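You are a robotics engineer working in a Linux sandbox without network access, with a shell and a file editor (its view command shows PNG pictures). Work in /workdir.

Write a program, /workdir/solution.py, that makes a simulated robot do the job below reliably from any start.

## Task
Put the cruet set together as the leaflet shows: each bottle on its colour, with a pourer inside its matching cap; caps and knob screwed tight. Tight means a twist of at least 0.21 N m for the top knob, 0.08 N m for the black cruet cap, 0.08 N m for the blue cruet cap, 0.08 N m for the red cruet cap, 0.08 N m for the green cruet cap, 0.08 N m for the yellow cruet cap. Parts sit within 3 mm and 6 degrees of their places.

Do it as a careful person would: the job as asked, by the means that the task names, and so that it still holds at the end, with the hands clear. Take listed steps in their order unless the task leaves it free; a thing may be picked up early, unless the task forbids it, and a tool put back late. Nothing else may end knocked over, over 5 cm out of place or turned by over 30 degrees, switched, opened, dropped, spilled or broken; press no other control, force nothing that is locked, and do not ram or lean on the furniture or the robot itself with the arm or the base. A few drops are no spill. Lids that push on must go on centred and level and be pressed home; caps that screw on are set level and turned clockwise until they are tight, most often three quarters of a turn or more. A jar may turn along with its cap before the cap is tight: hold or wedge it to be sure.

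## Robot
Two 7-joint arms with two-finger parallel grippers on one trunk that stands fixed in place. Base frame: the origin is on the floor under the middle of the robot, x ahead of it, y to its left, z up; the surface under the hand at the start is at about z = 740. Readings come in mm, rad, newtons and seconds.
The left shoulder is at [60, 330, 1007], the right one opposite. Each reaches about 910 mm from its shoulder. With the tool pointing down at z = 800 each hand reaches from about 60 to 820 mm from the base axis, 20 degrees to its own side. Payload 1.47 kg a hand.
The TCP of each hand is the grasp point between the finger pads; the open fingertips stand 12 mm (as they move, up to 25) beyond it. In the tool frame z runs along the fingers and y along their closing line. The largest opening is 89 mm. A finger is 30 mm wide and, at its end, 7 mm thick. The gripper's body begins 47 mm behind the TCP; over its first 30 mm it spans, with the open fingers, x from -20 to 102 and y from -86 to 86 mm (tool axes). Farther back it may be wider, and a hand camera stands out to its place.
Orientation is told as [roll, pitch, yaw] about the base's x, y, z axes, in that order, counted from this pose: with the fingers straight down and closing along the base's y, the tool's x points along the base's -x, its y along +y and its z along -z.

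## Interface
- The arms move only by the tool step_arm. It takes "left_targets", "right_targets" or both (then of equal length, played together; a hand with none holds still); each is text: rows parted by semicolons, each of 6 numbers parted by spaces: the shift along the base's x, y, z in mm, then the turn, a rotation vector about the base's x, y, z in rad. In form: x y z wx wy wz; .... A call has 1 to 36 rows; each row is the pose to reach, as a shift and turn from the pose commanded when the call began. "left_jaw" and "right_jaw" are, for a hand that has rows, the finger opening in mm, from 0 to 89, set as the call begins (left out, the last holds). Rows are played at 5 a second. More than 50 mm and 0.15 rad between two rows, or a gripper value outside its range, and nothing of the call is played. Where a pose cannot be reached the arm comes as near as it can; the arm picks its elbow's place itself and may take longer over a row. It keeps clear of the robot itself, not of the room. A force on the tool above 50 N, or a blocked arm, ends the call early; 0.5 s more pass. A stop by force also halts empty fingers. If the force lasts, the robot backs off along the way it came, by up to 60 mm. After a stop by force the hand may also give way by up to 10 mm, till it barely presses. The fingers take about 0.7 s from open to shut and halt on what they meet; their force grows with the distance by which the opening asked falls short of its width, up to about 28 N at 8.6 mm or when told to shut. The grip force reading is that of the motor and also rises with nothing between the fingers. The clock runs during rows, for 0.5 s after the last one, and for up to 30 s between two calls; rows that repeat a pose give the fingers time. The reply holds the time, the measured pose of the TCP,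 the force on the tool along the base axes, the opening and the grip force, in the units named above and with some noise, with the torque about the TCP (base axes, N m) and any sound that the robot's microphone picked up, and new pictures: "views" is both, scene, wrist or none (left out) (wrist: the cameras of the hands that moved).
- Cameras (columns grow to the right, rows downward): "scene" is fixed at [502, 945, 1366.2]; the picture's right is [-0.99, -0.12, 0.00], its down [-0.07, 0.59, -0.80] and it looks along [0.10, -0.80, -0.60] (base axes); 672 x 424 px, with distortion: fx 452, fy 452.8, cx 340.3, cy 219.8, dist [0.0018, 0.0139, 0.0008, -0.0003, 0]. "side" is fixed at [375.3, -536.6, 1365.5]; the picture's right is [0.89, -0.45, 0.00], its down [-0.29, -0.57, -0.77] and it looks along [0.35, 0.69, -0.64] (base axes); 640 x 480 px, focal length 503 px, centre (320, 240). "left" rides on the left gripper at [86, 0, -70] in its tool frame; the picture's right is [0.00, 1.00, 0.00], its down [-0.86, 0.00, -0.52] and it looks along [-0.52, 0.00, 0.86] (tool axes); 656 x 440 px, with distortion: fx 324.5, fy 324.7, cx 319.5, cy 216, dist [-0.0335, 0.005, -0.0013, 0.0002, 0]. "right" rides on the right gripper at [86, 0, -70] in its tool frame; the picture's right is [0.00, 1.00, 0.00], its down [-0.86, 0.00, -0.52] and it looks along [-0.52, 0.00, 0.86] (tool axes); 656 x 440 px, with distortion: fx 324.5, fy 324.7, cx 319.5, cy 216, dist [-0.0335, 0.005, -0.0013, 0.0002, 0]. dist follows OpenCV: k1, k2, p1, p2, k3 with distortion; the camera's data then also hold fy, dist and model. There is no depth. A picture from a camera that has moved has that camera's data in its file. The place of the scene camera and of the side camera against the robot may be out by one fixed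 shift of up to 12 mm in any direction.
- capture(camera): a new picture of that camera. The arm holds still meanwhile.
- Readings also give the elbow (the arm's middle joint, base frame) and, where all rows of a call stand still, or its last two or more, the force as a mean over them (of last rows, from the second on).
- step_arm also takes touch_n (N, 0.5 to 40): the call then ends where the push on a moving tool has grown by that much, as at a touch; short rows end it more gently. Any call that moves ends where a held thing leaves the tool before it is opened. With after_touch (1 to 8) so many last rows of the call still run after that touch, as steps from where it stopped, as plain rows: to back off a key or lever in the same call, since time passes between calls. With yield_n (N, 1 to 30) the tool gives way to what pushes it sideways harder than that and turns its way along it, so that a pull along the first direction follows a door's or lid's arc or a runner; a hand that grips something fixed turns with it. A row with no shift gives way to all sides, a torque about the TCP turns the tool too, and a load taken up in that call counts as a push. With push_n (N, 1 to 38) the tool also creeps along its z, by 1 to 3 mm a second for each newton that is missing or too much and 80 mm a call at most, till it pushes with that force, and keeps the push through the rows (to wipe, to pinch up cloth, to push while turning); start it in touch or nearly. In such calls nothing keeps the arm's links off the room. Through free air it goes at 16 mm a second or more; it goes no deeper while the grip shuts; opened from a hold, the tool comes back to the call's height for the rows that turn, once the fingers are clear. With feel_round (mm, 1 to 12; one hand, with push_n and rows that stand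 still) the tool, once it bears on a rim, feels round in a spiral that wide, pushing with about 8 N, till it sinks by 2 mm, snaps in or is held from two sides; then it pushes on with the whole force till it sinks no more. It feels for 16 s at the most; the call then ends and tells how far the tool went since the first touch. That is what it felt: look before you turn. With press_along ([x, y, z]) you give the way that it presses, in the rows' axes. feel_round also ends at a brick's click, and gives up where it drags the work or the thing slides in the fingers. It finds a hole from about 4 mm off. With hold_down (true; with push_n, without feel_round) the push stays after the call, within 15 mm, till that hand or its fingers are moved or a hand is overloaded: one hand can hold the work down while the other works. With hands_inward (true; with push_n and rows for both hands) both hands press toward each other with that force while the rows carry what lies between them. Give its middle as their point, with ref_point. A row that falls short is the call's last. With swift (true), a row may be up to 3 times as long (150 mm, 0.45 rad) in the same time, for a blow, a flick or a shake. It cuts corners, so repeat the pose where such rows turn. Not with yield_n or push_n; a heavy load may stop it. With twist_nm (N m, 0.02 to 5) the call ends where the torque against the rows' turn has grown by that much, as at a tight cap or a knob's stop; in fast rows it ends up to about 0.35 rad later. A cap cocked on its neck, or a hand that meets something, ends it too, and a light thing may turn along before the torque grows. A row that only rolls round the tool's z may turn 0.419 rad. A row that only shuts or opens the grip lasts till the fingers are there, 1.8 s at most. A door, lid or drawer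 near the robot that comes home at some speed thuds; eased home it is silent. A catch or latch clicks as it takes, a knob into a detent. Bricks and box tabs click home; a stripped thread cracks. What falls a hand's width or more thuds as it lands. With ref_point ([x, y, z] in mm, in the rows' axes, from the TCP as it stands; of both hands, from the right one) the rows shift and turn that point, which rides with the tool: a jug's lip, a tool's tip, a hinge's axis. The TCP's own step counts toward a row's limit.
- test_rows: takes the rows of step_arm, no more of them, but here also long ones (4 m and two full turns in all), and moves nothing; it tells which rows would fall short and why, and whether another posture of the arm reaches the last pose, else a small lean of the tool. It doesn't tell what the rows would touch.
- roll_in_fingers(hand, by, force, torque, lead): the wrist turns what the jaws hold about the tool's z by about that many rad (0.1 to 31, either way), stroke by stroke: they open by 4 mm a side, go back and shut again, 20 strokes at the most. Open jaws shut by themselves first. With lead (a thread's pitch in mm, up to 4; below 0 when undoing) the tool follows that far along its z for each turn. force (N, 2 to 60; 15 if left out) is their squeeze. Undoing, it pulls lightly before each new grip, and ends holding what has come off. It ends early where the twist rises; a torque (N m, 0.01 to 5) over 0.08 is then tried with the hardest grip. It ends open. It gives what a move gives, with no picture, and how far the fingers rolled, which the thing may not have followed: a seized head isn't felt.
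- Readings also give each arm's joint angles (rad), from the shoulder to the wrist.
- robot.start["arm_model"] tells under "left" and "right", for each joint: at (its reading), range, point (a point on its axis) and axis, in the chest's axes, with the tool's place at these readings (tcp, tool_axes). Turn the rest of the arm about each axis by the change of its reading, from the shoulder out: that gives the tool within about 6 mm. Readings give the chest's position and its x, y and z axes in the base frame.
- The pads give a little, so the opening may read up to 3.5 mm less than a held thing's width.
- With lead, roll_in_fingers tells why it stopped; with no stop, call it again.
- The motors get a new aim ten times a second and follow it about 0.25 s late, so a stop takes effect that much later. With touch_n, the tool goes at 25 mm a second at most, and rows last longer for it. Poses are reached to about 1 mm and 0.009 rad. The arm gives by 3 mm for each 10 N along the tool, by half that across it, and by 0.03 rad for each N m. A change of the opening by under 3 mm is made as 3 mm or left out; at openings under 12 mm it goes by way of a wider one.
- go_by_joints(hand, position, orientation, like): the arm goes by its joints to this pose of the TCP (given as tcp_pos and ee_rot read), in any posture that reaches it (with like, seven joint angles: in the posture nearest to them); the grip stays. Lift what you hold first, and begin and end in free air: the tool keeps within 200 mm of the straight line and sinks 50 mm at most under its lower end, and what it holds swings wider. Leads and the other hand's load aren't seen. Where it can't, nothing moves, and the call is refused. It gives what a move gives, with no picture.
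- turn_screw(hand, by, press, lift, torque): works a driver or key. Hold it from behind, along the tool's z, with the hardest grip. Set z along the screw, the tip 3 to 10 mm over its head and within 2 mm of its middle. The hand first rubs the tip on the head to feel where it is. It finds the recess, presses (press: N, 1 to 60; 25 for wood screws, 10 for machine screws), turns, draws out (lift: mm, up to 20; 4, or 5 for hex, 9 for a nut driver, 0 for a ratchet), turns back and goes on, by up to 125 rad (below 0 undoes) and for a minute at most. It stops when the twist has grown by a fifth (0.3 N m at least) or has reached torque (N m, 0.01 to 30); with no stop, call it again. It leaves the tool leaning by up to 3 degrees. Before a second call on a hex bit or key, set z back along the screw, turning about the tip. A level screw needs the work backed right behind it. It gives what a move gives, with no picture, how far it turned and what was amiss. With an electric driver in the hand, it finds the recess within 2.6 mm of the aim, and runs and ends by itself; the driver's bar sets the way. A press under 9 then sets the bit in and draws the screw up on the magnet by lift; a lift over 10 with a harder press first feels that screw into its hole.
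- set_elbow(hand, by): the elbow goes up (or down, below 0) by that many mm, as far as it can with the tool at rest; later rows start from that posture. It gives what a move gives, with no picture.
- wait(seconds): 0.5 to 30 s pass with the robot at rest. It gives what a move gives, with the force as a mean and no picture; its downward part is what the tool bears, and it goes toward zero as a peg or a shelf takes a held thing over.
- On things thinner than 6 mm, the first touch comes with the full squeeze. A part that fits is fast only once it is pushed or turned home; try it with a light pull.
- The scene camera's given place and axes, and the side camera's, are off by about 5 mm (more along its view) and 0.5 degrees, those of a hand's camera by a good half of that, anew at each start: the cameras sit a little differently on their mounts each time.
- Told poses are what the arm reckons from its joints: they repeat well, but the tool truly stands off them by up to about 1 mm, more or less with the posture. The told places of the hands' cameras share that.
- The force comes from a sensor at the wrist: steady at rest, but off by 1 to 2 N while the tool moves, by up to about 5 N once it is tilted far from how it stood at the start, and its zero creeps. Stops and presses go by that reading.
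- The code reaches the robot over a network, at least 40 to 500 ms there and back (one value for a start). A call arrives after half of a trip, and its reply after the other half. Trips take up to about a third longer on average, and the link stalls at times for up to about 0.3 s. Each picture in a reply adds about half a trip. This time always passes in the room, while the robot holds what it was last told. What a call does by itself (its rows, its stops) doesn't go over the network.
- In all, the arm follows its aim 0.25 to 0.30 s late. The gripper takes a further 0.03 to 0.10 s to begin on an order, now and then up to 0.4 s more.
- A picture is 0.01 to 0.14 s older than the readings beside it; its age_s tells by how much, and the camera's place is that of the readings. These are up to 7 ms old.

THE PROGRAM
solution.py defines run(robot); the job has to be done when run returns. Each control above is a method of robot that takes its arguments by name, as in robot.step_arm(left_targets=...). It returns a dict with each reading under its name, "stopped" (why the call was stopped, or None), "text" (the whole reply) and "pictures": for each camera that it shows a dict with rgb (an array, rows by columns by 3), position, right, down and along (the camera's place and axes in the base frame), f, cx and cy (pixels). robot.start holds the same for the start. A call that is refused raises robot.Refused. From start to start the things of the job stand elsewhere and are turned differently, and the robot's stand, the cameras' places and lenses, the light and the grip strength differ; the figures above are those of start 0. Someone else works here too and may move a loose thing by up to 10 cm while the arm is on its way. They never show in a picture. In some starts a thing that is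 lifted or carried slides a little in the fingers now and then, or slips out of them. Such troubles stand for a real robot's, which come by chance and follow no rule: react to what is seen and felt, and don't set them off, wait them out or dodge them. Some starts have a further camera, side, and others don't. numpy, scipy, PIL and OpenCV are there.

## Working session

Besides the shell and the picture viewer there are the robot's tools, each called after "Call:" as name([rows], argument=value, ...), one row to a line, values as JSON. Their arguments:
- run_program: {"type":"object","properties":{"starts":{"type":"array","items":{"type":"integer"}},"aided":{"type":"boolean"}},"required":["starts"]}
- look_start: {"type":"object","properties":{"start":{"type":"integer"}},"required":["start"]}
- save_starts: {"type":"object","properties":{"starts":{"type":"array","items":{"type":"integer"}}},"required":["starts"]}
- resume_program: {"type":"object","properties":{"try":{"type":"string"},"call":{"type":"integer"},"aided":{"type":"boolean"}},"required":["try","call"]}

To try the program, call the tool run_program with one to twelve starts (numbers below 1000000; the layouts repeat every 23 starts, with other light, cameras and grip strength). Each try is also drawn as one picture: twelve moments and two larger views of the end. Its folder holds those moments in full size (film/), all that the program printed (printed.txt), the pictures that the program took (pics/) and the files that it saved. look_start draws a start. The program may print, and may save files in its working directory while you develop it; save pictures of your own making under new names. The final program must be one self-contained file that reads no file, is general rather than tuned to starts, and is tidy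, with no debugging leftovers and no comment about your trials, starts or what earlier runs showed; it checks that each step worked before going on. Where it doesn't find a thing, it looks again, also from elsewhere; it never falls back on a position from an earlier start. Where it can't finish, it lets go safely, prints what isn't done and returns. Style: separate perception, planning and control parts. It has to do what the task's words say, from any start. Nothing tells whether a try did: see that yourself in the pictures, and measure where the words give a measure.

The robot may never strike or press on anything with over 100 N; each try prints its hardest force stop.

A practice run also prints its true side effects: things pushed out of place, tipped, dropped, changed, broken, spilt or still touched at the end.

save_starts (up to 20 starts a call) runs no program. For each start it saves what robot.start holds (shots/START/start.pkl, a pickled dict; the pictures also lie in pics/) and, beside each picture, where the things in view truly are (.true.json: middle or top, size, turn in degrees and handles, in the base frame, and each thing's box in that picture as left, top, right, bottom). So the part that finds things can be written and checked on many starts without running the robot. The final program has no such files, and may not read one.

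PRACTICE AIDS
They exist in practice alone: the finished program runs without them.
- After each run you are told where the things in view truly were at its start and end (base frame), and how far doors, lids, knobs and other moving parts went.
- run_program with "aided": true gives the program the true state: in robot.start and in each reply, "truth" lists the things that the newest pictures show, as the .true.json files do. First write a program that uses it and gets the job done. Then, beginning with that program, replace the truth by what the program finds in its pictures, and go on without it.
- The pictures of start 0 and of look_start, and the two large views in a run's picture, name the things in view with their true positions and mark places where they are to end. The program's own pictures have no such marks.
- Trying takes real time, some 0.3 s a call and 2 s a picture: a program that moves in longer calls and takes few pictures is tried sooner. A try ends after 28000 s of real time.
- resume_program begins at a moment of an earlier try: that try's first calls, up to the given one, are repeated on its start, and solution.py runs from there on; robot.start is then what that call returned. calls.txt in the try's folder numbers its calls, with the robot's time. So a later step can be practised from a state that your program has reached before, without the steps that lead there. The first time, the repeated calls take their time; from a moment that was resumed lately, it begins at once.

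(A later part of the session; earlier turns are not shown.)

```bash
cd /workdir && sed -n 621,1150p solution.py
```

```text
        if not rows:
            break
        rows = np.vstack(rows)
        step = robust_solve(rows[:, 2:], rows[:, 0], rows[:, 1], np.array(slack, float), so_far, 0.7 * span)
        so_far += step
        part = part.moved(axes @ step[:3], axes @ step[3:])
    return replace(part, score=edge_score(part, views, others))


def search(guesses, views, reach, pitch, others=()):
    """Slides each of several poses of one shape over a level grid; returns each at its best place."""
    line = np.arange(-reach, reach + 1e-6, pitch)
    shifts = np.array([(x, y) for x in line for y in line if np.hypot(x, y) <= reach + pitch / 2], np.float32)
    shape = guesses[0].shape
    batch = max(1, 100000 // (len(shape.rim_points) * (len(shifts) + 8 * len(shape.hulls))))
    scores = np.vstack([shift_scores(guesses[i:i + batch], views, shifts, others)
                        for i in range(0, len(guesses), batch)])
    return [replace(guess.moved((*shifts[s.argmax()], 0)), score=s.max()) for guess, s in zip(guesses, scores)]


def shift_scores(guesses, views, shifts, others):
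    """The edge score of each of several poses of one shape at each of several level shifts."""
    shape = guesses[0].shape
    origins, axes = np.array([guess.origin for guess in guesses]), np.array([guess.axes for guess in guesses])
    total, weight = np.zeros((len(guesses), len(shifts))), np.zeros(len(guesses))
    for view in views:
        points, tangents, shows = shape.outline(np.einsum("hi,hij->hj", view.eye - origins, axes))
        which, index = np.nonzero(shows)
        points = origins[which] + np.einsum("nij,nj->ni", axes[which], points[shows])
        tangents = np.einsum("nij,nj->ni", axes[which], tangents[index])
        screens = screens_for(view, guesses[0].middle, shape.radius + shape.height / 2, others)
        seen = ~screened(points, view.eye, screens)
        which, points, tangents = which[seen], points[seen], tangents[seen]
        pixels, normals, fullness = (a.astype(np.float32) for a in view.normals(points, tangents))
        rate = np.stack([view.project(points + e) - pixels for e in np.eye(3)[:2]], 1).astype(np.float32)
        votes = view.agreement(pixels[:, None] + shifts @ rate, normals[:, None])
        share = ((which == np.arange(len(guesses))[:, None]) * fullness).astype(np.float32)
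        total += share @ votes
        weight += share.sum(1)
    return total / (weight[:, None] + 10)


# --------------------------------------------------------------------------------------------
# Perception: how a camera sits on its mount
# --------------------------------------------------------------------------------------------

# Edges of one finger as the camera sees them: from, to and a direction out of the finger (tool axes, y from the pad).
SHUT_FINGER = [((15, 6.1, 7), (15, 6.1, 21), (0, 1, 0)), ((15, 2, 22.8), (15, 5, 22.8), (0, 0, 1)),
               ((15, 11.8, -15), (15, 11.8, 3), (0, 1, 0)), ((15, 7.5, 4.4), (15, 10.5, 4.4), (0, 0, 1))]
OPEN_FINGER = [((15, 7.4, -4), (15, 7.4, 9), (0, 1, 0)), ((15, 2.5, 10.7), (15, 6.5, 10.7), (0, 0, 1)),
               ((-12, 0, 10.7), (10, 0, 10.7), (0, 0, 1)), ((-14.5, 0, -12), (-14.5, 0, 8), (-1, 0, 0))]


def finger_edges(view):
    """Points on the fingers' outline, its tangents and outward directions."""
    edges = np.array(SHUT_FINGER if view.opening < 40 else OPEN_FINGER, float)
    edges[:, :2, 1] += view.opening / 2
    edges = np.vstack([edges, edges * [1, -1, 1]]) @ view.tool_axes.T
    start, end, outward = np.repeat(edges, 8, 0).transpose(1, 0, 2)
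    share = np.tile(np.linspace(0, 1, 8), len(edges))[:, None]
    return view.tcp + start + share * (end - start), (end - start) / norm(end - start, axis=1)[:, None], outward


def find_fingers(camera, views):
    """Shifts the camera to where the dark fingers stand out best against what lies behind them."""
    shifts = np.array(list(product(np.arange(-13.0, 14), repeat=3)))
    contrast = 0
    for view in views:
        points, _, outward = (a[1::3] for a in finger_edges(view))
        tone = np.log(view.image.mean(2) + 0.2)
        for point, out in zip(points, outward):
            inner, outer = (sample(tone, view.project(point + side * out - shifts @ view.tool_axes.T))
                            for side in (-1.2, 1.2))
            contrast += outer - inner
    camera.shift = camera.shift + shifts[contrast.argmax()]


def calibrate(finger_views, views=(), things=(), others=()):
    """Corrects the cameras' mounts till the fingers fit and all views agree on the things; returns these."""
    cameras, things = list(dict.fromkeys(view.camera for view in finger_views)), list(things)
    slack = np.array([(4, 4, 4, 0.006, 0.006, 0.006)] * len(cameras) + [(3, 3, 0, 0, 0, 0.05)] * len(things))
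    sightings = [(view, None) for view in finger_views] + list(product(views, range(len(things))))
    for span in (5, 4, 3, 2, 2):
        rows = []
        for view, i in sightings:
            view.align()
            points, tangents = finger_edges(view)[:2] if i is None else visible_edges(things[i], view, others)
            offsets, weights, rate = view.edge_offsets(points, tangents, span)
            lever = points - view.tcp - view.tool_axes @ view.PIVOT
            rates = np.zeros((len(points), *slack.shape))
            mount_rates = np.hstack([rate @ view.tool_axes, np.cross(lever, rate) @ view.tool_axes])
            rates[:, cameras.index(view.camera)] = -mount_rates
            if i is not None:
                rates[:, len(cameras) + i] = np.hstack([rate, np.cross(points - things[i].middle, rate)])
            rows.append(np.column_stack([offsets, weights * (1 if i is None else 0.2), rates.reshape(-1, slack.size)]))
        rows = np.vstack(rows)
        so_far = np.array([(*camera.shift, *camera.turn) for camera in cameras] + [np.zeros(6)] * len(things))
        steps = robust_solve(rows[:, 2:], rows[:, 0], rows[:, 1], slack.ravel(), so_far.ravel(), 0.7 * span)
        steps = steps.reshape(-1, 2, 3)
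        for camera, (shift, turn) in zip(cameras, steps):
            camera.shift, camera.turn = camera.shift + shift, camera.turn + turn
        things = [thing.moved(*step) for thing, step in zip(things, steps[len(cameras):])]
    for view in [*finger_views, *views]:
        view.align()
    return things


def table_tint(view):
    """How the camera renders the bare strip of table in front of the robot."""
    strip = np.array(list(product(range(330, 420, 5), range(-200, 500, 5), [TABLE])))
    return np.percentile(view.colours(strip[view.sees(strip)]), 65, axis=0) * view.camera.tint


# --------------------------------------------------------------------------------------------
# Perception: finding things anywhere on the table
# --------------------------------------------------------------------------------------------

SLIDE = (4, 4, 0, 0, 0, 0)  # freedoms for refine()
SLIDE_AND_TURN = (4, 4, 0, 0, 0, 0.1)
LOOSE = (4, 4, 0.5, 0.02, 0.02, 0.2)


class Chart:
    """A level grid on which several views are laid over each other."""

    def __init__(self, views, pitch, area=((320, 900), (-400, 760))):
        self.views, self.pitch = views, pitch
        self.grid = np.dstack(np.meshgrid(*(np.arange(a, b, pitch) for a, b in area), indexing="ij"))

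    def blend(self, z, layer):
        """The mean, over the views, of layer(view, its picture laid flat at this height)."""
        points = np.insert(self.grid, 2, z, axis=2)
        total, count = 0, 0.3
        for view in self.views:
            pixels = view.project(points).astype(np.float32)
            seen = cv2.remap(view.clear, pixels, None, cv2.INTER_LINEAR)[..., None]
            flat = cv2.remap(view.image, pixels, None, cv2.INTER_LINEAR, borderMode=cv2.BORDER_REPLICATE)
            total, count = total + seen * np.atleast_3d(layer(view, flat)), count + seen
        return np.squeeze(total / count)

    def painted(self, z, name):
        return self.blend(z, lambda view, flat: paint(flat, name))

    def polar(self, reach):
        line = self.pitch * np.arange(-int(reach / self.pitch) - 2, int(reach / self.pitch) + 3)
        return np.hypot(line[:, None], line), np.arctan2(line[:, None], line)

    def mean_round(self, values, inner, outer):
        """The mean of the values over a ring round each cell."""
        off, _ = self.polar(outer)
        ring = (off >= inner) & (off <= outer)
        return cv2.filter2D(values, -1, ring / ring.sum(), borderType=cv2.BORDER_CONSTANT)

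    def circles(self, z, *radii):
        """How well each cell fits as the middle of level circles at this height."""
        grain = self.blend(z, lambda view, flat: grain_of(flat, view.noise))
        off, angle = self.polar(max(radii))
        ring = sum(ramp(abs(off - radius), self.pitch, 0) for radius in radii)
        return sum(cv2.filter2D(grain[..., i], -1, wave(2 * angle) * ring / ring.sum(), borderType=cv2.BORDER_CONSTANT)
                   for i, wave in enumerate((np.cos, np.sin)))

    def peaks(self, values, least, count, spacing=14):
        """The places of the highest local maxima."""
        found = (values > least) & (values >= ndimage.maximum_filter(values, 2 * int(spacing / self.pitch) + 1))
        return self.grid[found][np.argsort(-values[found])[:count]]


def best(parts, count=1):
    return sorted(parts, key=lambda part: -part.score)[:count]


def find_mats(views):
    """The two mats, left one first."""
    chart = Chart(views, 4.0)
    like = chart.painted(MAT, "mat") - 0.4
    mats = []
    for shape in (RIGHT_MAT, LEFT_MAT):
        side = chart.grid[..., 1] > mats[0].origin[1] + 250 if mats else abs(chart.grid[..., 1] + 50) < 210
        size = tuple(np.rint(2 * shape.half[1::-1] / chart.pitch).astype(int))
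        fit = cv2.blur(like, size, borderType=cv2.BORDER_CONSTANT)
        for place in chart.peaks(fit * side, 0.05, 1):
            guesses = [Part(shape, at_height(place, TABLE), tilted(h, 0)) for h in np.arange(-12, 12.1, 1.0) * DEG]
            mats.append(refine(best(search(guesses, views, 20, 2))[0], views, SLIDE_AND_TURN))
    return mats[::-1]


def fittings_of(mats):
    return [Part(shape, mat.to_base(np.array([x, y, mat.shape.height])))
            for mat in mats for shape, x, y in FITTINGS[mat.shape]]


def find_leaflet(views, mats):
    """The leaflet leans behind the gap between the mats."""
    foot = np.mean([mat.origin for mat in mats], 0) + [178, 25, 5]
    guesses = []
    for heading, aside in product(np.arange(-5, 5.1, 0.5) * DEG, (-60, -20, 20, 60)):
        axes = tilted(heading, -LEAFLET.lean)
        guesses.append(Part(LEAFLET, foot + [0, aside, 0] + axes @ [LEAFLET.half[0], 0, -LEAFLET.height], axes))
    return refine(best(search(guesses, views, 30, 2))[0], views, SLIDE_AND_TURN)


def supports(place, reach, mats):
    """The heights on which something within reach of a place may rest."""
    depths = [-(abs(mat.to_own(at_height(place, 0)))[:2] - mat.shape.half[:2]).max() for mat in mats]
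    inside = max(depths, default=-np.inf)
    return [MAT] * int(inside > -reach) + [TABLE] * int(inside < reach)


def paint_share(points, name, views, others=()):
    """The share of these points that shows in a paint."""
    colours = [view.colours(points[view.sees(points, others)]) for view in views]
    return paint(np.vstack([*colours, np.zeros((2, 3))]).astype(np.float32), name).mean()


def slot_colour_fit(stand, views):
    """How well the colours round the stand's slots agree with its heading."""
    ring = 25 * level(headings(360, 12)) + 22 * UP
    return np.mean([paint_share(stand.to_base(slot + ring), colour, views) for slot, colour in zip(SLOTS, COLOURS)])


def find_stand(views, shape=STAND):
    """The stand, bare or as the shape that it has with parts on it."""
    chart = Chart(views, 1.5)
    wood = chart.painted(TABLE + 15, "wood")
    disc = chart.mean_round(wood, 0, 92) - chart.mean_round(wood, 98, 115)
    places = chart.peaks(np.maximum(disc, 0) * chart.circles(TABLE + 14.3, 92), 0.01, 3)
    found = [best(search([Part(shape, at_height(place, TABLE), tilted(h, 0)) for h in headings(72, 2)], views, 4, 1))[0]
             for place in places]
    for stand in best(found):
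        stand = refine(stand, views, SLIDE_AND_TURN)
        turns = [stand.moved(turn=UP * k * SLOT_ANGLE) for k in range(5)]
        return refine(max(turns, key=lambda s: slot_colour_fit(s, views) + edge_score(s, views)), views, SLIDE_AND_TURN)
    return None


def band_share(bottle, colour, views, others=()):
    """The share of a bottle's band that shows in a colour."""
    outward = level(headings(360, 15)) @ bottle.axes.T
    colours = [np.zeros((3, 3))]
    for view in views:
        ray = view.eye - bottle.middle
        facing = outward[outward @ ray > 21 + 0.25 * norm(ray)]
        points = np.vstack([bottle.along(z) + 21 * facing for z in (49, 57, 64)])
        colours.append(view.colours(points[view.sees(points, screens_for(view, bottle.middle, 25, others))]))
    return paint(np.vstack(colours).astype(np.float32), colour, 0.45).mean()


def paint_fit(part, name, views):
    """The shares of a part's silhouette and of its surroundings that show in a paint."""
    sums = np.zeros((2, 2))
    for view in views:
        inside = view.covered([part])
        for i, region in enumerate((inside, grown(inside, 7) - grown(inside, 2))):
            colours = view.image[region * view.clear > 0]
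            sums[i] += (paint(colours, name).sum(), len(colours)) if len(colours) else (0, 0)
    return sums[:, 0] / (sums[:, 1] + 100)


def mouth_fit(cap, views):
    """Above zero if the cap's open end shows dark inside its rim and its closed end does not."""
    outward = level(headings(360, 15)) @ cap.axes.T
    total, weight = 0.0, 0.2
    for view, (end, sign) in product(views, ((cap.origin, 1), (cap.top, -1))):
        facing = sign * cap.axis @ (end - view.eye) / norm(end - view.eye) - 0.15
        if facing > 0 and view.sees(end + 13 * outward).mean() > 0.7:
            inside, rim = (np.median(view.colours(end + radius * outward).mean(1)) + 0.03 for radius in (8, 13.5))
            total, weight = total + facing * sign * np.clip(np.log(rim / inside) - 0.12, -0.15, 0.15), weight + facing
    return total / weight


def paint_of(shape, colour):
    return colour or {KNOB: "black", SHORT_SLEEVE: "wood", LONG_SLEEVE: "wood"}.get(shape)


def likeness(part, views, others=()):
    """How well edges and paint together bear out a part."""
    fit = 1.0
    if part.shape is BOTTLE:
        fit = min(1.0, 2 * band_share(part, part.colour, views, others))
    elif part.shape is POURER:
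        fit = 1 - paint_fit(part, "mat", views)[0]
    elif paint_of(*part.kind):
        fill, spill = paint_fit(part, paint_of(*part.kind), views)
        fit = (fill - spill) * (0.9 + 1.5 * mouth_fit(part, views) if part.shape is CAP else 1)
    in_sight = ramp(max((view.sees(part.skin()).mean() for view in views), default=0), 0.3, 0.75)
    return edge_score(part, views, others) * np.sqrt(max(fit, 0)) * in_sight * (0.85 if part.tilt > 150 * DEG else 1)


def fits_near(kind, place, reach, views, others, mats, pitch=1.5):
    """The best few poses of a part that rests near a place."""
    shape, colour = kind
    views = [view for view in views if view.sees(at_height(place, MAT + 10) + 20 * level(headings(360, 90))).any()]
    perches = {(0.0, fitting.top[2]) for fitting in fittings_of(mats)
               if shape in (BOTTLE, CAP) and apart(fitting.origin, place) < reach + 8}
    found = []
    for tilt, support in [*product(shape.rests, supports(place, reach + 8, mats)), *perches]:
        turns = headings(360, pitch * min(13.3, 333 / shape.height)) if np.sin(tilt) > 0.1 else [0.0]
        guesses = [resting(shape, place, support, heading, tilt, colour) for heading in turns]
        found += best(search(guesses, views, reach, pitch, others), 2)
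    return [refine(part, views, LOOSE, others, (3, 2, 2)) for part in best(found, 4)]


def speckle(view, flat):
    """How far each cell stands out from the usual colour round it, as steel does."""
    colours = np.clip(160 * cv2.blur(flat, (2, 2)), 0, 255).astype(np.uint8)
    excess = (colours - cv2.medianBlur(colours, 25).astype(np.float32)) / 160
    grey, blue = excess.mean(2), cv2.blur(excess[..., 2] - excess[..., 0], (3, 3))
    return np.minimum(np.maximum(grey, -0.4 * grey) + np.maximum(blue, 0), 0.25) * (1 - paint(flat, "mat"))


def work_area(mats):
    """The part of the table that is searched for parts."""
    left, right = (mat.origin for mat in mats)
    return (max(300, right[0] - 340), right[0] + 290), (right[1] - 305, left[1] + 330)


def overlap(a, b):
    depth = -min(a.shape.distance(a.to_own(b.skin())).min(), b.shape.distance(b.to_own(a.middle)))
    return depth > 4 or norm(a.middle - b.middle) < 12


class Finder:
    """Finds loose parts in a set of views, the big ones first; known is what else stands there."""

    def __init__(self, views, known, mats, area):
        self.views, self.known, self.mats, self.area = views, list(known), mats, area
        self.rest = views

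    def find(self, wanted):
        """wanted lists the kinds of the parts, each as often as it occurs."""
        wanted, found = list(wanted), []
        for stage, shapes, least in ((self.guards, {GUARD}, 0.3), (self.upright_bottles, {BOTTLE}, 0.35),
                                     (self.painted_parts, {BOTTLE, CAP, KNOB, SHORT_SLEEVE, LONG_SLEEVE}, 0.28),
                                     (self.pourers, {POURER}, 0.15)):
            kinds = [kind for kind in dict.fromkeys(wanted) if kind[0] in shapes]
            if not kinds:
                continue
            self.rest = [view.without(self.known, self.mats) for view in self.views]
            judges = (self.views, self.known) if shapes == {BOTTLE} else (self.rest, ())
            candidates = [replace(part, score=likeness(part, *judges)) for part in stage(kinds)]
            for part in best(candidates, None):
                if part.score > least and part.kind in wanted and not any(overlap(part, other) for other in self.known):
                    wanted.remove(part.kind)
                    found.append(part)
                    self.known.append(part)
        return found

    def guards(self, kinds):
        chart, found = Chart(self.rest, 1.5, self.area), []
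        rings = np.maximum(chart.circles(MAT + 3, 23.5, 26.5), chart.circles(TABLE + 4, 23.5, 26.5))
        for place in chart.peaks(chart.mean_round(np.maximum(rings, 0) ** 3, 55, 61), 0, 3):
            guesses = [resting(GUARD, place, z, h) for z in supports(place, 60, self.mats) for h in headings(72, 2)]
            found += best(search(guesses, self.rest, 6, 1.5))
        return [refine(guard, self.rest, (4, 4, 3, 0.05, 0.05, 0.1), (), (5, 4, 3, 2, 2)) for guard in best(found)]

    def upright_bottles(self, kinds):
        chart = Chart(self.views, 1.5, self.area)
        found = [refine(resting(BOTTLE, place, support), self.views, LOOSE, self.known, (3, 2, 2))
                 for support in (TABLE, MAT)
                 for place in chart.peaks(chart.circles(support + BOTTLE.height, 7.8, 11), 0.15, 8)]
        return [replace(bottle, colour=colour) for bottle in found for _, colour in kinds]

    def painted_parts(self, kinds):
        chart, found = Chart(self.rest, 2.0, self.area), []
        for name in dict.fromkeys(paint_of(*kind) for kind in kinds):
            height, size = (4, 10) if name == "wood" else (11, 16)
            blobs = chart.painted(MAT + height, name)
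            places = chart.peaks(chart.mean_round(blobs, 0, size) - chart.mean_round(blobs, 36, 42), 0.2, 4)
            for place, kind in product(places, [kind for kind in kinds if paint_of(*kind) == name]):
                found += fits_near(kind, place, 22 if kind[0] is LONG_SLEEVE else 12, self.views, self.known, self.mats)
        return found

    def pourers(self, kinds):
        chart = Chart(self.rest, 1.5, self.area)
        specks = np.maximum(chart.blend(MAT + 3, speckle), chart.blend(MAT + 13, speckle))
        places = chart.peaks(chart.mean_round(specks, 0, 11) - chart.mean_round(specks, 22, 28), 0.005, 20)
        return [part for place in places for part in fits_near(kinds[0], place, 12, self.views, self.known, self.mats)]


# --------------------------------------------------------------------------------------------
# Perception: close looks, and what is known of the table
# --------------------------------------------------------------------------------------------

def find_again(part, views, others, mats):
    """A loose part as close views show it near where it is expected, or None."""
    rest = [view.without(others, mats) for view in views]
    judges = (views, others) if part.shape is BOTTLE else (rest, ())
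    if part.shape is GUARD:
        found = [refine(track(part, views, others), views, (4, 4, 3, 0.05, 0.05, 0.1), others)]
    else:
        found = fits_near(part.kind, part.middle, 16, views, others, mats, 1.0)
    for seen in best(replace(fit, score=max(likeness(fit, *judges), 0.55 * edge_score(fit, *judges))) for fit in found):
        if seen.score > (0.2 if seen.shape is POURER and seen.tilt > 1 else 0.3):
            return upmost(seen)
    return None


def track(part, views, others=()):
    """The stand or the guard, if it may have shifted and turned a little."""
    guesses = [part.moved(turn=UP * turn * DEG) for turn in range(-10, 11, 2)]
    return refine(best(search(guesses, views, 12, 1.0, others))[0], views, SLIDE_AND_TURN, others)


def find_guard_turn(guard, view, others):
    """The guard on the rod, however it is turned."""
    guesses = [guard.moved(turn=UP * turn) for turn in headings(72, 1) - SLOT_ANGLE / 2]
    found = best(search(guesses, [view], 1, 1.0, others))[0]
    return refine(found, [view], (0.5, 0.5, 3, 0.02, 0.02, 0.1), others, (3, 2, 2))


def find_in_hand(part, view):
    """A part between the fingers, which may have slid down on the pads."""
    found = search([part.raised(-slide) for slide in np.arange(-1.5, 18, 0.5)], [view], 1, 0.5)
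    slid, kept = best(found)[0], best(found[:7])[0]
    return part.raised(slid.origin[2] - part.origin[2]) if slid.score > 1.25 * kept.score + 0.02 else part


LEAST_PRESENCE = {SHORT_SLEEVE: 0.24, GUARD: 0.45}


def presence(part, view, others):
    """How well the picture bears out those of a part's edges that the other things don't account for."""
    pixels, normals, fullness = view.normals(*visible_edges(part, view, others))
    for other in others:
        known, known_normals, _ = view.normals(*visible_edges(other, view))
        gap = pixels[:, None] - known
        close = (norm(gap, axis=2) < 9) & (abs((gap * known_normals).sum(2)) < 4)
        alike = close & (abs(normals @ known_normals.T) > 0.85)
        fullness = fullness * ~alike.any(1)
    return fullness @ view.agreement(pixels, normals) / (fullness.sum() + 10)


class Bench:
    """What is known to be on the table; fitted lists the parts on the stand, in the stand's axes."""

    def __init__(self):
        self.mats, self.leaflet, self.stand, self.fitted, self.loose = [], None, None, [], []
        self.work_spot = None

    def on_stand(self, part):
        return replace(part, origin=self.stand.to_base(part.origin), axes=self.stand.axes @ part.axes)

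    def assembly(self):
        return replace(self.stand, shape=stand_with(tuple(self.fitted)))

    def things(self, *but):
        """All that stands up from the table and the mats."""
        fitted = [self.on_stand(part) for part in self.fitted if part not in but]
        things = [self.leaflet, self.stand, *self.loose, *fitted]
        return [thing for thing in things if thing and thing not in but]

    def relief(self, *but, keep_off=None):
        """The heights of everything, and of a wide zone round a place that is to be kept off."""
        zones = [] if keep_off is None else [Part(KEEP_OUT, at_height(keep_off, TABLE))]
        return Relief([*self.mats, *fittings_of(self.mats), *self.things(*but), *zones])


# --------------------------------------------------------------------------------------------
# Planning: reach, clearance and routes
# --------------------------------------------------------------------------------------------

def box_points(boxes, spacing):
    """Points all over the faces of boxes."""
    found = []
    for box in boxes:
        bounds = box.reshape(3, 2)
        grid = np.array(list(product(*(np.linspace(a, b, int(np.ceil((b - a) / spacing)) + 1) for a, b in bounds))))
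        found.append(grid[((grid == bounds[:, 0]) | (grid == bounds[:, 1])).any(1)])
    return np.vstack(found)


@lru_cache(maxsize=None)
def hand_points(opening):
    """Points on the fingers, closely spaced, and on the rest of the hand (tool axes)."""
    boxes = finger_boxes(opening)
    slim = boxes[:, 4] > fingertip(opening) - 50
    return box_points(boxes[slim], 4), box_points([*boxes[~slim], *HAND_BOXES], 14)


class Relief:
    """The height of whatever stands on the table, on a grid of 1 mm."""
    CORNER, SIZE = np.array([200, -450]), np.array([780, 1250])

    def __init__(self, things):
        heights = np.full(self.SIZE, TABLE, np.float32)
        hulls = [thing.to_base(hull) for thing in things for hull in thing.shape.hulls]
        for hull in sorted(hulls, key=lambda points: points[:, 2].max()):
            cells = np.rint(hull[:, :2] - self.CORNER).astype(np.int32)
            cv2.fillConvexPoly(heights, cv2.convexHull(cells[:, ::-1].copy()), float(hull[:, 2].max()))
        self.widened = {0: heights}

    def under(self, points, margin=0):
        """The greatest height within a margin of each point."""
        if margin not in self.widened:
            known = max(m for m in self.widened if m < margin)
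            heights = self.widened[known]
            for m in range(known, margin):
                kernel = cv2.getStructuringElement((cv2.MORPH_CROSS, cv2.MORPH_RECT)[m % 2], (3, 3))
                heights = cv2.dilate(heights, kernel)
            self.widened[margin] = heights
        cells = np.clip(np.rint(points[..., :2] - self.CORNER).astype(int), 0, self.SIZE - 1)
        return self.widened[margin][cells[..., 0], cells[..., 1]]

    def depth(self, points, margin=0):
        """How far the points have to rise to keep that margin from everything."""
        return (self.under(points, margin) - points[:, 2]).max()


SIDES = ("left", "right")
CRUISE = TABLE + 205


class Reach:
    """The geometry of one arm. A pose's coordinates are its place, its heading and its lean as a rotation vector."""
    STRETCH, FOLDED = 638, 215  # shoulder to wrist
    UPPER_ARM, FOREARM = 298, 351
    WRIST = box_points(np.array([(-120, 45, -50, 50, -50, 0)], float), 25)

    def __init__(self, side):
        self.side = side
        self.shoulder = np.array([60.0, 330.0 if side == "left" else -330.0, 1007.0])

    def outward(self, place):
        return heading_of(place[:2] - self.shoulder[:2])

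    def coordinates(self, pose):
        pointing, outward = pose.axes[:, 2], self.outward(pose.origin)
        lean = np.array([pointing[1], -pointing[0], 0]) / np.sinc(np.arccos(min(1.0, -pointing[2])) / np.pi)
        heading = heading_of(turned(-lean) @ pose.axes[:, 0])
        return np.array([*pose.origin, outward + wrap(heading - outward), *lean[:2]])
```

```bash
cd /workdir && sed -n 1151,1700p solution.py
```

```text
    @staticmethod
    def pose_at(coordinates):
        return Pose(coordinates[:3], turned([*coordinates[4:], 0]) @ hand_axes(coordinates[3]))

    def elbow(self, wrist):
        span = wrist - self.shoulder
        length = norm(span)
        along = min(self.UPPER_ARM, (length ** 2 + self.UPPER_ARM ** 2 - self.FOREARM ** 2) / (2 * length))
        aside = np.sqrt(self.UPPER_ARM ** 2 - along ** 2)
        return self.shoulder + along * span / length + aside * unit(across(UP, span))

    def wrist(self, pose):
        """The wrist joint stands off the tool's axis, on the side of the elbow; its x points back to that axis."""
        pointing = pose.axes[:, 2]
        side = -level(self.outward(pose.origin))
        for _ in range(2):
            side = unit(across(self.elbow(pose.origin - 247 * pointing + 76 * side) - pose.origin, pointing))
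        axes = np.column_stack([-side, np.cross(pointing, side), -pointing])
        return Pose(pose.origin - 247 * pointing + 76 * side, axes)

    def twist(self, pose):
        """The angle of the last joint."""
        return heading_of(pose.axes[:, 0] @ self.wrist(pose).axes)

    def allows(self, pose):
        """Whether a pose is in reach and well away from those in which the tool's axis meets the elbow."""
        wrist = self.wrist(pose)
        elbow = across(self.elbow(wrist.origin) - pose.origin, pose.axes[:, 2])
        leans_out = pose.axes[:, 2] @ level(self.outward(pose.origin)) > 0
        return (abs(self.twist(pose)) < 2.55 and self.FOLDED < norm(wrist.origin - self.shoulder) < self.STRETCH
                and norm(elbow) > 110 + 1.2 * max(0, elbow[2]) * leans_out)

    def bulk(self, pose, opening):
        """Points on the fingers, and on the rest of the hand and the wrist."""
        fingers, rest = (pose.to_base(points) for points in hand_points(round(opening)))
        return fingers, np.vstack([rest, self.wrist(pose).to_base(self.WRIST)])

    def clearance(self, pose, opening, relief):
        """The room that the hand has to all sides if it comes straight down to a pose; -1 if it has none."""
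        fingers, rest = self.bulk(pose, opening)
        room = -1
        for margin in (0, 1, 2, 3, 5, 8):
            if relief.depth(fingers, margin) > -1 or relief.depth(rest, margin + 6) > -4:
                break
            room = margin
        return room

    def above(self, pose, load, relief):
        """The pose, raised till the load and the hand, however far it is open, are well clear of everything."""
        points = [load.at(pose).skin()] if load else []
        openings = [load.width] if load else [20, 89]
        points = np.vstack(points + [np.vstack(self.bulk(pose, opening)) for opening in openings])
        return pose.raised(max(0, relief.depth(points, 14) + 14, MAT + 38 - points[:, 2].min()))

    def headroom(self, pose):
        """How far a pose can be raised."""
        span = self.wrist(pose).origin - self.shoulder
        return np.sqrt(max(0, (self.STRETCH - 8) ** 2 - span[:2] @ span[:2])) - span[2]

    def line(self, start, goal, step, swing=0.13):
        """Poses that lead straight to a goal, each at most a step and a swing from the last."""
        a, b = self.coordinates(start), self.coordinates(goal)
        count = 1 + int(max(norm(b[:3] - a[:3]) / step, norm(b[3:] - a[3:]) / swing))
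        while True:
            poses = [self.pose_at(c) for c in np.linspace(a, b, count + 1)]
            if all(norm(p.turn_to(q)) <= swing for p, q in zip(poses, poses[1:])):
                return poses[1:]
            count += 1

    def route(self, start, goal, load, relief):
        """Poses that lead from above a start to above a goal, closely spaced where they descend.

        A load is kept low; an empty hand goes far at full height.
        """
        way = [start, *self.line(start, goal, 7.5, 0.034)]
        least = np.array([self.above(pose, load, relief).origin[2] for pose in way])
        index = np.arange(len(way))
        slope = 6 * abs(index - index[:, None])
        heights = (ndimage.maximum_filter1d(least, 5) - slope).max(1)
        if not load and apart(start.origin, goal.origin) > 150:
            ceiling = np.array([min(CRUISE, pose.origin[2] + self.headroom(pose)) for pose in way])
            heights = np.maximum(heights, (ceiling + slope).min(1))
        heights = np.minimum(np.maximum.accumulate(heights), np.maximum.accumulate(heights[::-1])[::-1])
        rows = (index % 4 == 0) | (index == index[-1]) | (np.gradient(heights) < -1.8)
        return [way[i].raised(heights[i] - way[i].origin[2]) for i in index[rows]]


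# --------------------------------------------------------------------------------------------
# Planning: grasps, and moves that bring a part upright and within the left hand's reach
# --------------------------------------------------------------------------------------------

LEANS = (-38 * DEG, 58.1 * DEG)  # the camera is on the lower side below zero


@dataclass(eq=False)
class Grasp:
    """A hand's pose on a part; it also stands for the load while the hand holds it."""
    side: str
    part: Part
    pose: Pose
    width: float
    opening: float
    merit: float = 0.0

    def at(self, pose):
        """The part when the hand has a pose."""
        return self.part.carried(self.pose, pose)

    def pose_for(self, origin, axes):
        """The pose with these tool axes that puts the part's foot at a point."""
        return Pose(origin - self.at(Pose(np.zeros(3), axes)).origin, axes)


def stands(part):
    return part.tilt < 15 * DEG


def grip_pose(part, station, width, axes, depth=8.0, aside=0.0):
    """The pose that has a point of the part's axis so deep between the pads and so far off their middle."""
    return Pose(part.along(station) - axes @ [aside, 0, fingertip(width) - depth], axes)


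def grip_options(part, straight):
    """Tool axes, height on the part's axis, width, depth and offset on the pads of all ways to take a part."""
    if straight:
        settle = turned(np.cross(UP, part.axis)) if part.shape is GUARD else np.eye(3)
        return [(settle @ hand_axes(h), *STANDING_GRIP[part.shape], 8, 0) for h in headings(360, 7.5)]
    if abs(part.axis[2]) > 0.9:
        grip = (STANDING_GRIP if stands(part) else LYING_GRIP)[part.shape]
        leans = (0, 15, 28, 40) if stands(part) else (-35, 0, 15, 30, 45, 55)
        return [(hand_axes(h, lean * DEG), *grip, depth, aside) for h, lean, depth, aside
                in product(headings(360, 15), leans, (8, 4), (0,) if stands(part) else (-9, 0, 9))]
    crosswise = [turned(roll * DEG * part.axis) @ hand_axes(part.heading + flip, lean * DEG)
                 for flip, lean, roll in product((0, np.pi), (-35, -25, -15, 0, 15, 30, 45, 55), (0, -12, 12, -24, 24))
                 if roll == 0 or lean in (-15, 0, 15, 30)]
    options = [(axes, *LYING_GRIP[part.shape], depth, aside)
               for axes, depth, aside in product(crosswise, (9, 6, 4), (0, -5, 5, -9, 9))]
    if part.shape.height < 75:
        options += [(hand_axes(part.heading + flip, lean * DEG), part.shape.height / 2, part.shape.height, depth, 0)
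                    for flip, lean, depth in product((-np.pi / 2, np.pi / 2), (0, 15, 30), (3, 0, -3))]
    return options


def possible_grasps(reach, part, relief, options):
    """Those of the ways to take a part that an arm can come down to."""
    for axes, station, width, depth, aside in options:
        pose = grip_pose(part, station, width, axes, depth, aside)
        shut = pose.to_base(hand_points(round(width + 1.5))[0])
        if relief.depth(shut) > -1 or not (reach.allows(pose) and reach.allows(pose.raised(120))):
            continue
        if width != part.shape.height and part.shape.distance(part.to_own(shut)).min() < 0:
            continue
        rooms = {gap: reach.clearance(pose, width + 2 * gap, relief) for gap in (6, 4, 2.5)}
        gap = max(rooms, key=lambda g: min(g, rooms[g] + 0.5))
        merit = (min(gap, rooms[gap] + 0.5, 3.5) + 0.1 * (gap + rooms[gap]) + 0.3 * depth - 0.1 * abs(aside)
                 - np.arccos(min(1.0, -axes[2, 2])) - 3 * abs(axes[2, 1]) - 0.2 * abs(reach.twist(pose)))
        if rooms[gap] >= 0:
            yield Grasp(reach.side, part, pose, width, width + 2 * gap, merit)


def grasps(reach, part, relief, straight=False):
    """The grasps of a part, the best first; straight ones are along the part's axis."""
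    return sorted(possible_grasps(reach, part, relief, grip_options(part, straight)), key=lambda grasp: -grasp.merit)


def free_spots(relief, mats, count=8):
    """Flat free places that suit both arms, the roomiest first."""
    grid = np.array(list(product(np.arange(-260, 0, 15) + mats[1].origin[0], range(-200, 301, 15))))
    heights = relief.under(grid)
    flat = abs(relief.under(grid[:, None] + 30 * level(headings(360, 45))[:, :2]) - heights[:, None]).max(1) < 1
    room = sum(relief.under(grid, margin) < heights + 11 for margin in (30, 45, 60, 80, 100))
    stretch = sum(np.maximum(abs(norm(grid - Reach(side).shoulder[:2], axis=1) - 500) - 30, 0) for side in SIDES)
    cost = stretch / 40 - room + 0.5 * (heights > TABLE) + abs(grid[:, 0] - mats[1].origin[0] + 225) / 200
    spots = []
    for i in np.argsort(cost):
        if flat[i] and room[i] and heights[i] <= MAT + 1 and all(apart(grid[i], spot) > 40 for spot in spots):
            spots.append(at_height(grid[i], heights[i]))
    return spots[:count]


def work_left(part):
    """How much handling a part still needs at a free spot; it is best stood up with its top toward the arm."""
    if stands(part):
        return 4 * part.tilt
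    period = np.pi if part.shape in SLEEVES else 2 * np.pi
    away = abs(wrap(heading_of(-part.axis) - Reach("left").outward(part.origin), period))
    return 10 + 10 * part.tilt + 2 * away


def set_down_leans(part, axes, rests):
    """The leans at which a hand that took a part with these axes can let it go to rest at one of these tilts.

    A part that is nearly upright rights itself.
    """
    shape, (x, y, z) = part.shape, part.axis @ axes
    slant = 0.0 if stands(part) else min(13 * DEG, 0.42 * np.arctan2(shape.tubes[0, 4], shape.middle))
    tilts = {sign * tilt for tilt in (*rests, slant) for sign in ((1, -1) if tilt < 3 else (1,))}
    leans = {round(wrap(np.arctan2(x, -z) - tilt, np.pi if shape in SLEEVES else 2 * np.pi), 4) for tilt in tilts}
    return [lean for lean in sorted(leans) if LEANS[0] < lean < LEANS[1] and abs(y) < 0.7]


def can_be_stood_up(part, relief):
    """Whether one of the hands can take a part so as to stand it up in one go."""
    options = [option for option in grip_options(part, False)
               if abs(part.axis @ option[0][:, 1]) < 0.1 and set_down_leans(part, option[0], [0.0])]
    return any(grasp.merit > 2.5 for side in SIDES for grasp in possible_grasps(Reach(side), part, relief, options))


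def set_downs(reach, grasp, spots, relief):
    """Merits and poses of the ways in which a hand can set its load down, the best first."""
    found = []
    leans = set_down_leans(grasp.part, grasp.pose.axes, grasp.part.shape.rests) or [0.0]
    for lean, heading in product(leans, headings(360, 20)):
        axes = hand_axes(heading, lean)
        hanging = upmost(grasp.at(Pose(np.zeros(3), axes)))
        foot = at_height(hanging.middle, hanging.skin()[:, 2].min())
        fall = max(0, foot[2] + 1.1 - (hand_points(round(grasp.width))[0] @ axes[2]).min())
        for rank, spot in enumerate(spots if fall < (2.5 if stands(hanging) else 12) else []):
            pose = Pose(spot - foot + fall * UP, axes)
            if not reach.allows(pose) or relief.depth(grasp.at(pose).skin(), 8) > 0.5:
                continue
            if reach.clearance(pose, grasp.width + 12, relief) >= 5 and reach.allows(pose.raised(120)):
                awkward = abs(reach.twist(pose)) * (0.2 + abs(lean))
                found.append((-work_left(upmost(grasp.at(pose))) - 0.3 * fall - 0.3 * rank - awkward, pose))
                break
    return sorted(found, key=lambda option: -option[0])


def transfers(part, relief, spots, at_hand):
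    """Grasps, each with a pose to let go at, that bring a part to one of the spots and nearer to standing.

    The best come first, with a preference for the side that is at hand. Those after which the part
    still cannot be stood up come last.
    """
    found = []
    for reach in map(Reach, SIDES):
        tried = Counter()
        for grasp in grasps(reach, part, relief):
            slant = tuple(np.rint(8 * part.axis @ grasp.pose.axes))
            tried[slant] += 1
            if tried[slant] > (2 if stands(part) else 6):
                continue
            for rank, (merit, pose) in enumerate(set_downs(reach, grasp, spots, relief)):
                after = upmost(grasp.at(pose))
                gains = work_left(after) < work_left(part) - 1 or apart(after.middle, part.middle) > 30
                if gains and (rank < 3 or not stands(after)):
                    found.append((grasp.merit + merit + 1.5 * (reach.side == at_hand), grasp, pose, after))
    promising, others = {}, []
    for _, grasp, pose, after in sorted(found, key=lambda option: -option[0]):
        key = (*np.rint(after.middle / 10), *np.rint(8 * after.axis))
        if key not in promising and len(promising) < 30:
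            promising[key] = stands(after) or can_be_stood_up(after, relief)
        if promising.get(key):
            yield grasp, pose
        else:
            others.append((grasp, pose))
    yield from others


# --------------------------------------------------------------------------------------------
# Planning: viewpoints, and the work at the stand
# --------------------------------------------------------------------------------------------

EYE = np.array([86.0, 0.0, -70.0])  # tool axes


def best_pose(options, purpose):
    """The best of several poses, each given after its merit."""
    if not options:
        raise Setback(f"there is no way to {purpose}")
    return max(options, key=lambda option: option[0])[1]


def viewpoints(reach, part, like, others, relief, count):
    """Poses, turned much like a given one, from which a hand's camera sees a part close by and from several sides."""
    outward, size = reach.outward(part.middle), np.hypot(part.shape.radius, part.shape.height / 2)
    screens = [other for other in others if apart(other.middle, part.middle) < other.shape.radius + 150]
    heading, options = reach.coordinates(like)[3], []
    attitudes = [*product([heading, *(outward + np.radians([-90, -45, 0, 45, 90]))], (0, 22)), (outward, 40)]
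    for (heading, lean), aside in product(attitudes, (-55, 0, 55)):
        axes = hand_axes(heading, lean * DEG)
        pose = reach.above(Pose(part.middle - axes @ [35 - 0.3 * size, aside, 70 + 0.6 * size], axes), None, relief)
        ray = pose.to_own(part.middle) - EYE
        if reach.allows(pose) and 3 * DEG < np.arctan2(-ray[0], ray[2]) < 33 * DEG:
            seen = 1 - screened(part.skin(), pose.to_base(EYE), screens).mean()
            merit = 4 * seen - norm(ray) / 100 - 0.3 * norm(like.turn_to(pose)) - (lean / 35) ** 3
            options.append((merit, unit(axes @ ray), pose))
    chosen = []
    for _ in range(min(count, len(options))):
        chosen.append(max(options, key=lambda o: o[0] - sum(2 * ramp(norm(o[1] - c[1]), 0.65, 0) for c in chosen)))
    return sorted((option[2] for option in chosen), key=lambda pose: -norm(like.turn_to(pose)))


def work_spot(relief, mats):
    """A roomy place for the stand, near the robot and in front of the gap between the mats."""
    gap = np.mean([mat.origin[:2] for mat in mats], 0)
    grid = np.array(list(product(np.arange(max(400, gap[0] - 250), 600, 10), np.arange(60, 350, 10))))
    room = sum(relief.under(grid, margin) < MAT + 9 for margin in (105, 115, 125, 140, 155, 170))
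    merit = room - norm((grid - [425, gap[1] + 15]) / [30, 60], axis=1) - 100 * (relief.under(grid, 102) > TABLE)
    return at_height(grid[merit.argmax()], TABLE)


def seating(reach, load, seat, relief):
    """The pose in which a hand holds its load in its seat with the most room for its fingers."""
    upright = load.pose.axes.T @ load.part.axes
    options = []
    for heading in headings(360, 72 if seat.shape is GUARD else 9):
        pose = load.pose_for(seat.origin, seat.axes @ tilted(heading, 0) @ upright.T)
        if reach.allows(pose):
            room = reach.clearance(pose.raised(WAY_IN[seat.shape][2]), load.width + 8, relief)
            options.append((room - abs(reach.twist(pose)), pose))
    return best_pose(options, f"reach the seat of the {seat.name}")


def pressing(reach, stand, relief):
    """A pose in which shut fingers bear on the stand's rim, between two slots, with the hand well out of the way."""
    options = []
    for slot, swing, lean in product(range(5), range(-45, 46, 15), (60, 52, 45)):
        outward = stand.heading + (slot + 0.5) * SLOT_ANGLE
        heading = wrap(outward + np.pi + swing * DEG)
        axes = hand_axes(heading, lean * DEG)
        pose = Pose(stand.middle + 82 * level(outward) - axes @ [-15, 0, fingertip(0)], axes)
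        if 70 * DEG < heading < 120 * DEG:
            options.append((reach.clearance(pose.raised(2), 0, relief) - abs(heading - 95 * DEG) + lean / 20, pose))
    return best_pose(options, "hold the stand")


def ring_grip(reach, guard, relief):
    """A pose in which the fingers take one of the guard's rings by its sides, with the hand leaning off the rod."""
    options = []
    for slot in SLOTS:
        ring = replace(guard, origin=guard.to_base(slot))
        pose = grip_pose(ring, 2.3, RING_WIDTH, hand_axes(heading_of(ring.origin - guard.origin), -20 * DEG), 6, -6)
        if reach.allows(pose):
            options.append((reach.clearance(pose, RING_WIDTH + 10, relief) - abs(reach.twist(pose)), pose))
    return best_pose(options, "turn the guard")


HOLD_HEADING = 95 * DEG


def holding(bottle):
    """The pose in which the right hand grips a bottle from the side, just above the guard."""
    return grip_pose(bottle, 62, 42, hand_axes(HOLD_HEADING, 87 * DEG), 9)


# --------------------------------------------------------------------------------------------
# Control: one arm
# --------------------------------------------------------------------------------------------

class Arm(Reach):
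    """Drives one arm and keeps its latest readings; load is the Grasp of what it carries."""
    ZERO_AXES = np.diag([-1.0, 1.0, -1.0])
    HOME = np.array([-0.4, -0.5, -0.2, 2.5, -0.1, 1.1, 0.1])  # joint angles

    def __init__(self, robot, side):
        super().__init__(side)
        self.robot, self.camera, self.load = robot, Camera(), None
        self.read(robot.start)
        self.aim, self.free_force = self.pose, self.force
        place = np.array([330, 520 * np.sign(self.shoulder[1]), 970])
        self.parked = Pose(place, hand_axes(self.outward(place)))

    def read(self, reply):
        names = "tcp_pos", "ee_rot", "force", "wrist_torque", "joint angles", "elbow"
        vectors = (np.array(reply[f"{self.side}_{name}"], float) for name in names)
        position, angles, self.force, self.torque, self.joints, elbow = vectors
        self.pose = Pose(position, Rotation.from_euler("xyz", angles).as_matrix() @ self.ZERO_AXES)
        self.opening, self.squeeze = reply[f"{self.side}_width"], reply[f"{self.side}_grip_force"]
        self.elbow_height = elbow[2]

    def rows(self, poses):
        """Poses as the targets of a call, counted from the commanded pose."""
        steps, turn = [], np.zeros(3)
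        for pose in poses:
            short = self.aim.turn_to(pose)
            turn = short if norm(short - turn) < np.pi else short - 2 * np.pi * unit(short)
            steps.append((*(pose.origin - self.aim.origin), *turn))
        return {f"{self.side}_targets": "; ".join(" ".join(f"{value:.4f}" for value in step) for step in steps)}

    def play(self, poses, jaw=None, **stops):
        """Goes through poses, one in each row. Returns whether one of the stops asked for ended it."""
        jaws = {} if jaw is None else {f"{self.side}_jaw": float(np.clip(jaw, 0, 89))}
        for first in range(0, len(poses), 36):
            batch = poses[first:first + 36]
            reply = self.robot.step_arm(**self.rows(batch), **jaws, **stops)
            self.read(reply)
            fell_short = "out of reach" in reply["text"]
            if "row's line" in reply["text"]:
                self.aim = self.part_way(batch[-1])
            else:
                self.aim = self.pose if reply["stopped"] or fell_short or "push_n" in stops else batch[-1]
            self.check_load()
            if reply["stopped"] and stops:
                return True
            if reply["stopped"]:
                raise Setback(f"{self.side} arm: {reply['stopped'].split(';')[0]}")
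            if fell_short:
                raise OutOfReach(f"the {self.side} arm fell short of a pose")
        return False

    def part_way(self, goal):
        """The pose on the way to a goal that is nearest to where the hand is."""
        way = goal.origin - self.aim.origin
        share = (self.pose.origin - self.aim.origin) @ way / (way @ way + 1e-9)
        return self.aim.moved(share * way, share * self.aim.turn_to(goal))

    def check_load(self):
        if self.load and abs(self.opening - self.load.width) > 3.5:
            name = self.load.part.name
            self.load = replace(self.load, width=self.opening) if self.opening > 5 and self.squeeze > 8 else None
            raise Setback(f"the {name} slipped")

    def settle(self):
        """In free air: notes the force, and draws the reckoned commanded pose a little toward the measured one."""
        self.free_force = self.force
        self.aim = self.aim.moved(0.2 * (self.pose.origin - self.aim.origin), 0.2 * self.aim.turn_to(self.pose))

    def glide(self, goal, step=35, swing=0.13, rest=1, **options):
        """Goes straight to a pose, by a step and a swing a row. Returns whether a stop ended it."""
        return self.play(self.line(self.aim, goal, step, swing) + [goal] * rest, **options)

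    def grip(self, opening):
        self.play([self.aim], jaw=opening)

    def travel(self, goal, relief, opening=None):
        """Goes up and across, to end high above a goal."""
        way = self.route(self.aim, goal, self.load, relief)
        rise = self.line(self.aim, way[0], 25) + way[:1] if way[0].origin[2] > self.aim.origin[2] + 1 else []
        if rise and opening is not None:
            self.play(rise[:-1])
            rise = []
        self.play(rise + way[1:] + way[-1:], jaw=opening)
        self.settle()

    def can_visit(self, stops, relief):
        """Whether the arm can travel to these poses in turn, each with the load given beside it, and right itself."""
        last = stops[-1][0].origin
        upright = hand_axes(self.outward(last), 25 * DEG if apart(last, self.shoulder) > 640 else 0)
        keys = [self.aim]
        for goal, load in [*stops, (Pose(at_height(last - 80 * level(self.outward(last)), CRUISE), upright), None)]:
            way = self.route(keys[-1], goal, load, relief)
            keys += [way[i] for i in np.unique(np.linspace(0, len(way) - 1, 10).round().astype(int))] + [goal]
        try:
            return "fall short" not in self.robot.test_rows(**self.rows(keys[1:]))["text"]
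        except self.robot.Refused:
            return False

    def raise_elbow(self):
        """The elbow sinks to one side over many moves; this brings it back up, where the planning expects it."""
        sunk = self.elbow(self.wrist(self.pose).origin)[2] - self.elbow_height
        if sunk > 15:
            self.read(self.robot.set_elbow(hand=self.side, by=float(sunk)))
            self.settle()

    @property
    def wound_up(self):
        return abs(self.joints[2]) > 0.8 or abs(self.joints[4]) > 1.5

    def home(self):
        """Parks in the posture from which all joints can turn equally far both ways."""
        angles = Rotation.from_matrix(self.parked.axes @ self.ZERO_AXES).as_euler("xyz")
        self.read(self.robot.go_by_joints(hand=self.side, position=self.parked.origin.tolist(),
                                          orientation=angles.tolist(), like=self.HOME.tolist()))
        self.aim = self.pose

    def park(self, relief):
        """Takes the hand to its own side, clear of the work and of the other arm."""
        try:
            if apart(self.pose.origin, self.parked.origin) > 10:
                self.travel(self.parked, relief)
        except OutOfReach:
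            self.climb()
        if abs(self.joints - self.HOME).max() > 0.45:
            self.home()

    def climb(self):
        """Rises above everything, bit by bit, when a joint is at its end."""
        for _ in range(20):
            if self.pose.origin[2] > CRUISE + 20:
                return
            with suppress(OutOfReach):
                self.glide(self.pose.moved(35 * UP - 8 * level(self.outward(self.pose.origin))), 40, rest=0)
        raise Setback(f"the {self.side} arm cannot rise")

    def look(self):
        picture = self.robot.capture(camera=self.side)["pictures"][self.side]
        return View(picture, self.pose.origin, self.pose.axes, self.opening, self.camera)


# --------------------------------------------------------------------------------------------
# Control: taking, inserting and screwing
# --------------------------------------------------------------------------------------------

def approach(arm, goal):
    """Goes straight to a pose, ready to stop at a touch, and slowly at the end so as to meet it closely."""
    way = goal.origin - arm.aim.origin
    close = goal.moved(-way * 6 / max(6, norm(way)))
    touched = arm.play(arm.line(arm.aim, close, 35) + arm.line(close, goal, 1.3), touch_n=4)
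    if touched and norm(arm.pose.origin - goal.origin) > 2.5:
        raise Setback(f"the {arm.side} hand met something")


def lower(arm, goal, slow_from, near):
    """Lowers the hand to a little below a goal, or till it touches; returns how far above the goal it ended.

    A touch that is not near the goal counts only if a harder push gets no further.
    """
    if arm.aim.origin[2] > goal.origin[2] + slow_from and arm.glide(goal.raised(slow_from), rest=0, touch_n=4):
        return arm.pose.origin[2] - goal.origin[2]
    height = np.inf
    for force in (2.5, 5, 6, 6):
        touched = arm.glide(goal.raised(-4), 1.3, touch_n=force)
        before, height = height, arm.pose.origin[2] - goal.origin[2] if touched else -4
        if not touched or height < near or height > before - 1.5:
            break
    return height


def jiggle(arm):
    """Circles closely under a light push, so that a load that has caught on a slight edge slips past it."""
    pushing = arm.aim.raised(-1.5)
    shifts = [radius * level(heading) for radius in (0.5, 0.9) for heading in headings(360, 45)]
    arm.play([*map(pushing.moved, shifts), pushing])


def clasp(arm, width):
    """Shuts the fingers and checks that they hold something of this width."""
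    arm.grip(0)
    if not -3.5 < arm.opening - width < min(2.5, 0.15 * width):
        raise Setback(f"the {arm.side} hand shut to {arm.opening:.0f} mm instead of {width:.0f} mm")


def pick(arm, grasp, relief):
    """Goes to a part and grips it; the hand then has it as its load."""
    arm.travel(grasp.pose, relief, grasp.opening)
    approach(arm, grasp.pose)
    clasp(arm, grasp.width)
    miss = grasp.pose.to_own(arm.pose.origin) * [1, 0, 1]
    arm.load = replace(grasp, pose=grasp.pose.moved(grasp.pose.axes @ miss))


def let_go(arm, gap):
    """Takes the push off the load and opens the fingers; returns the load as it then lies."""
    if arm.force[2] > 2:
        arm.glide(arm.aim.raised(arm.force[2] / 2), 1)
    part, arm.load = arm.load.at(arm.pose), None
    arm.grip(arm.opening + 2 * gap)
    return part
```

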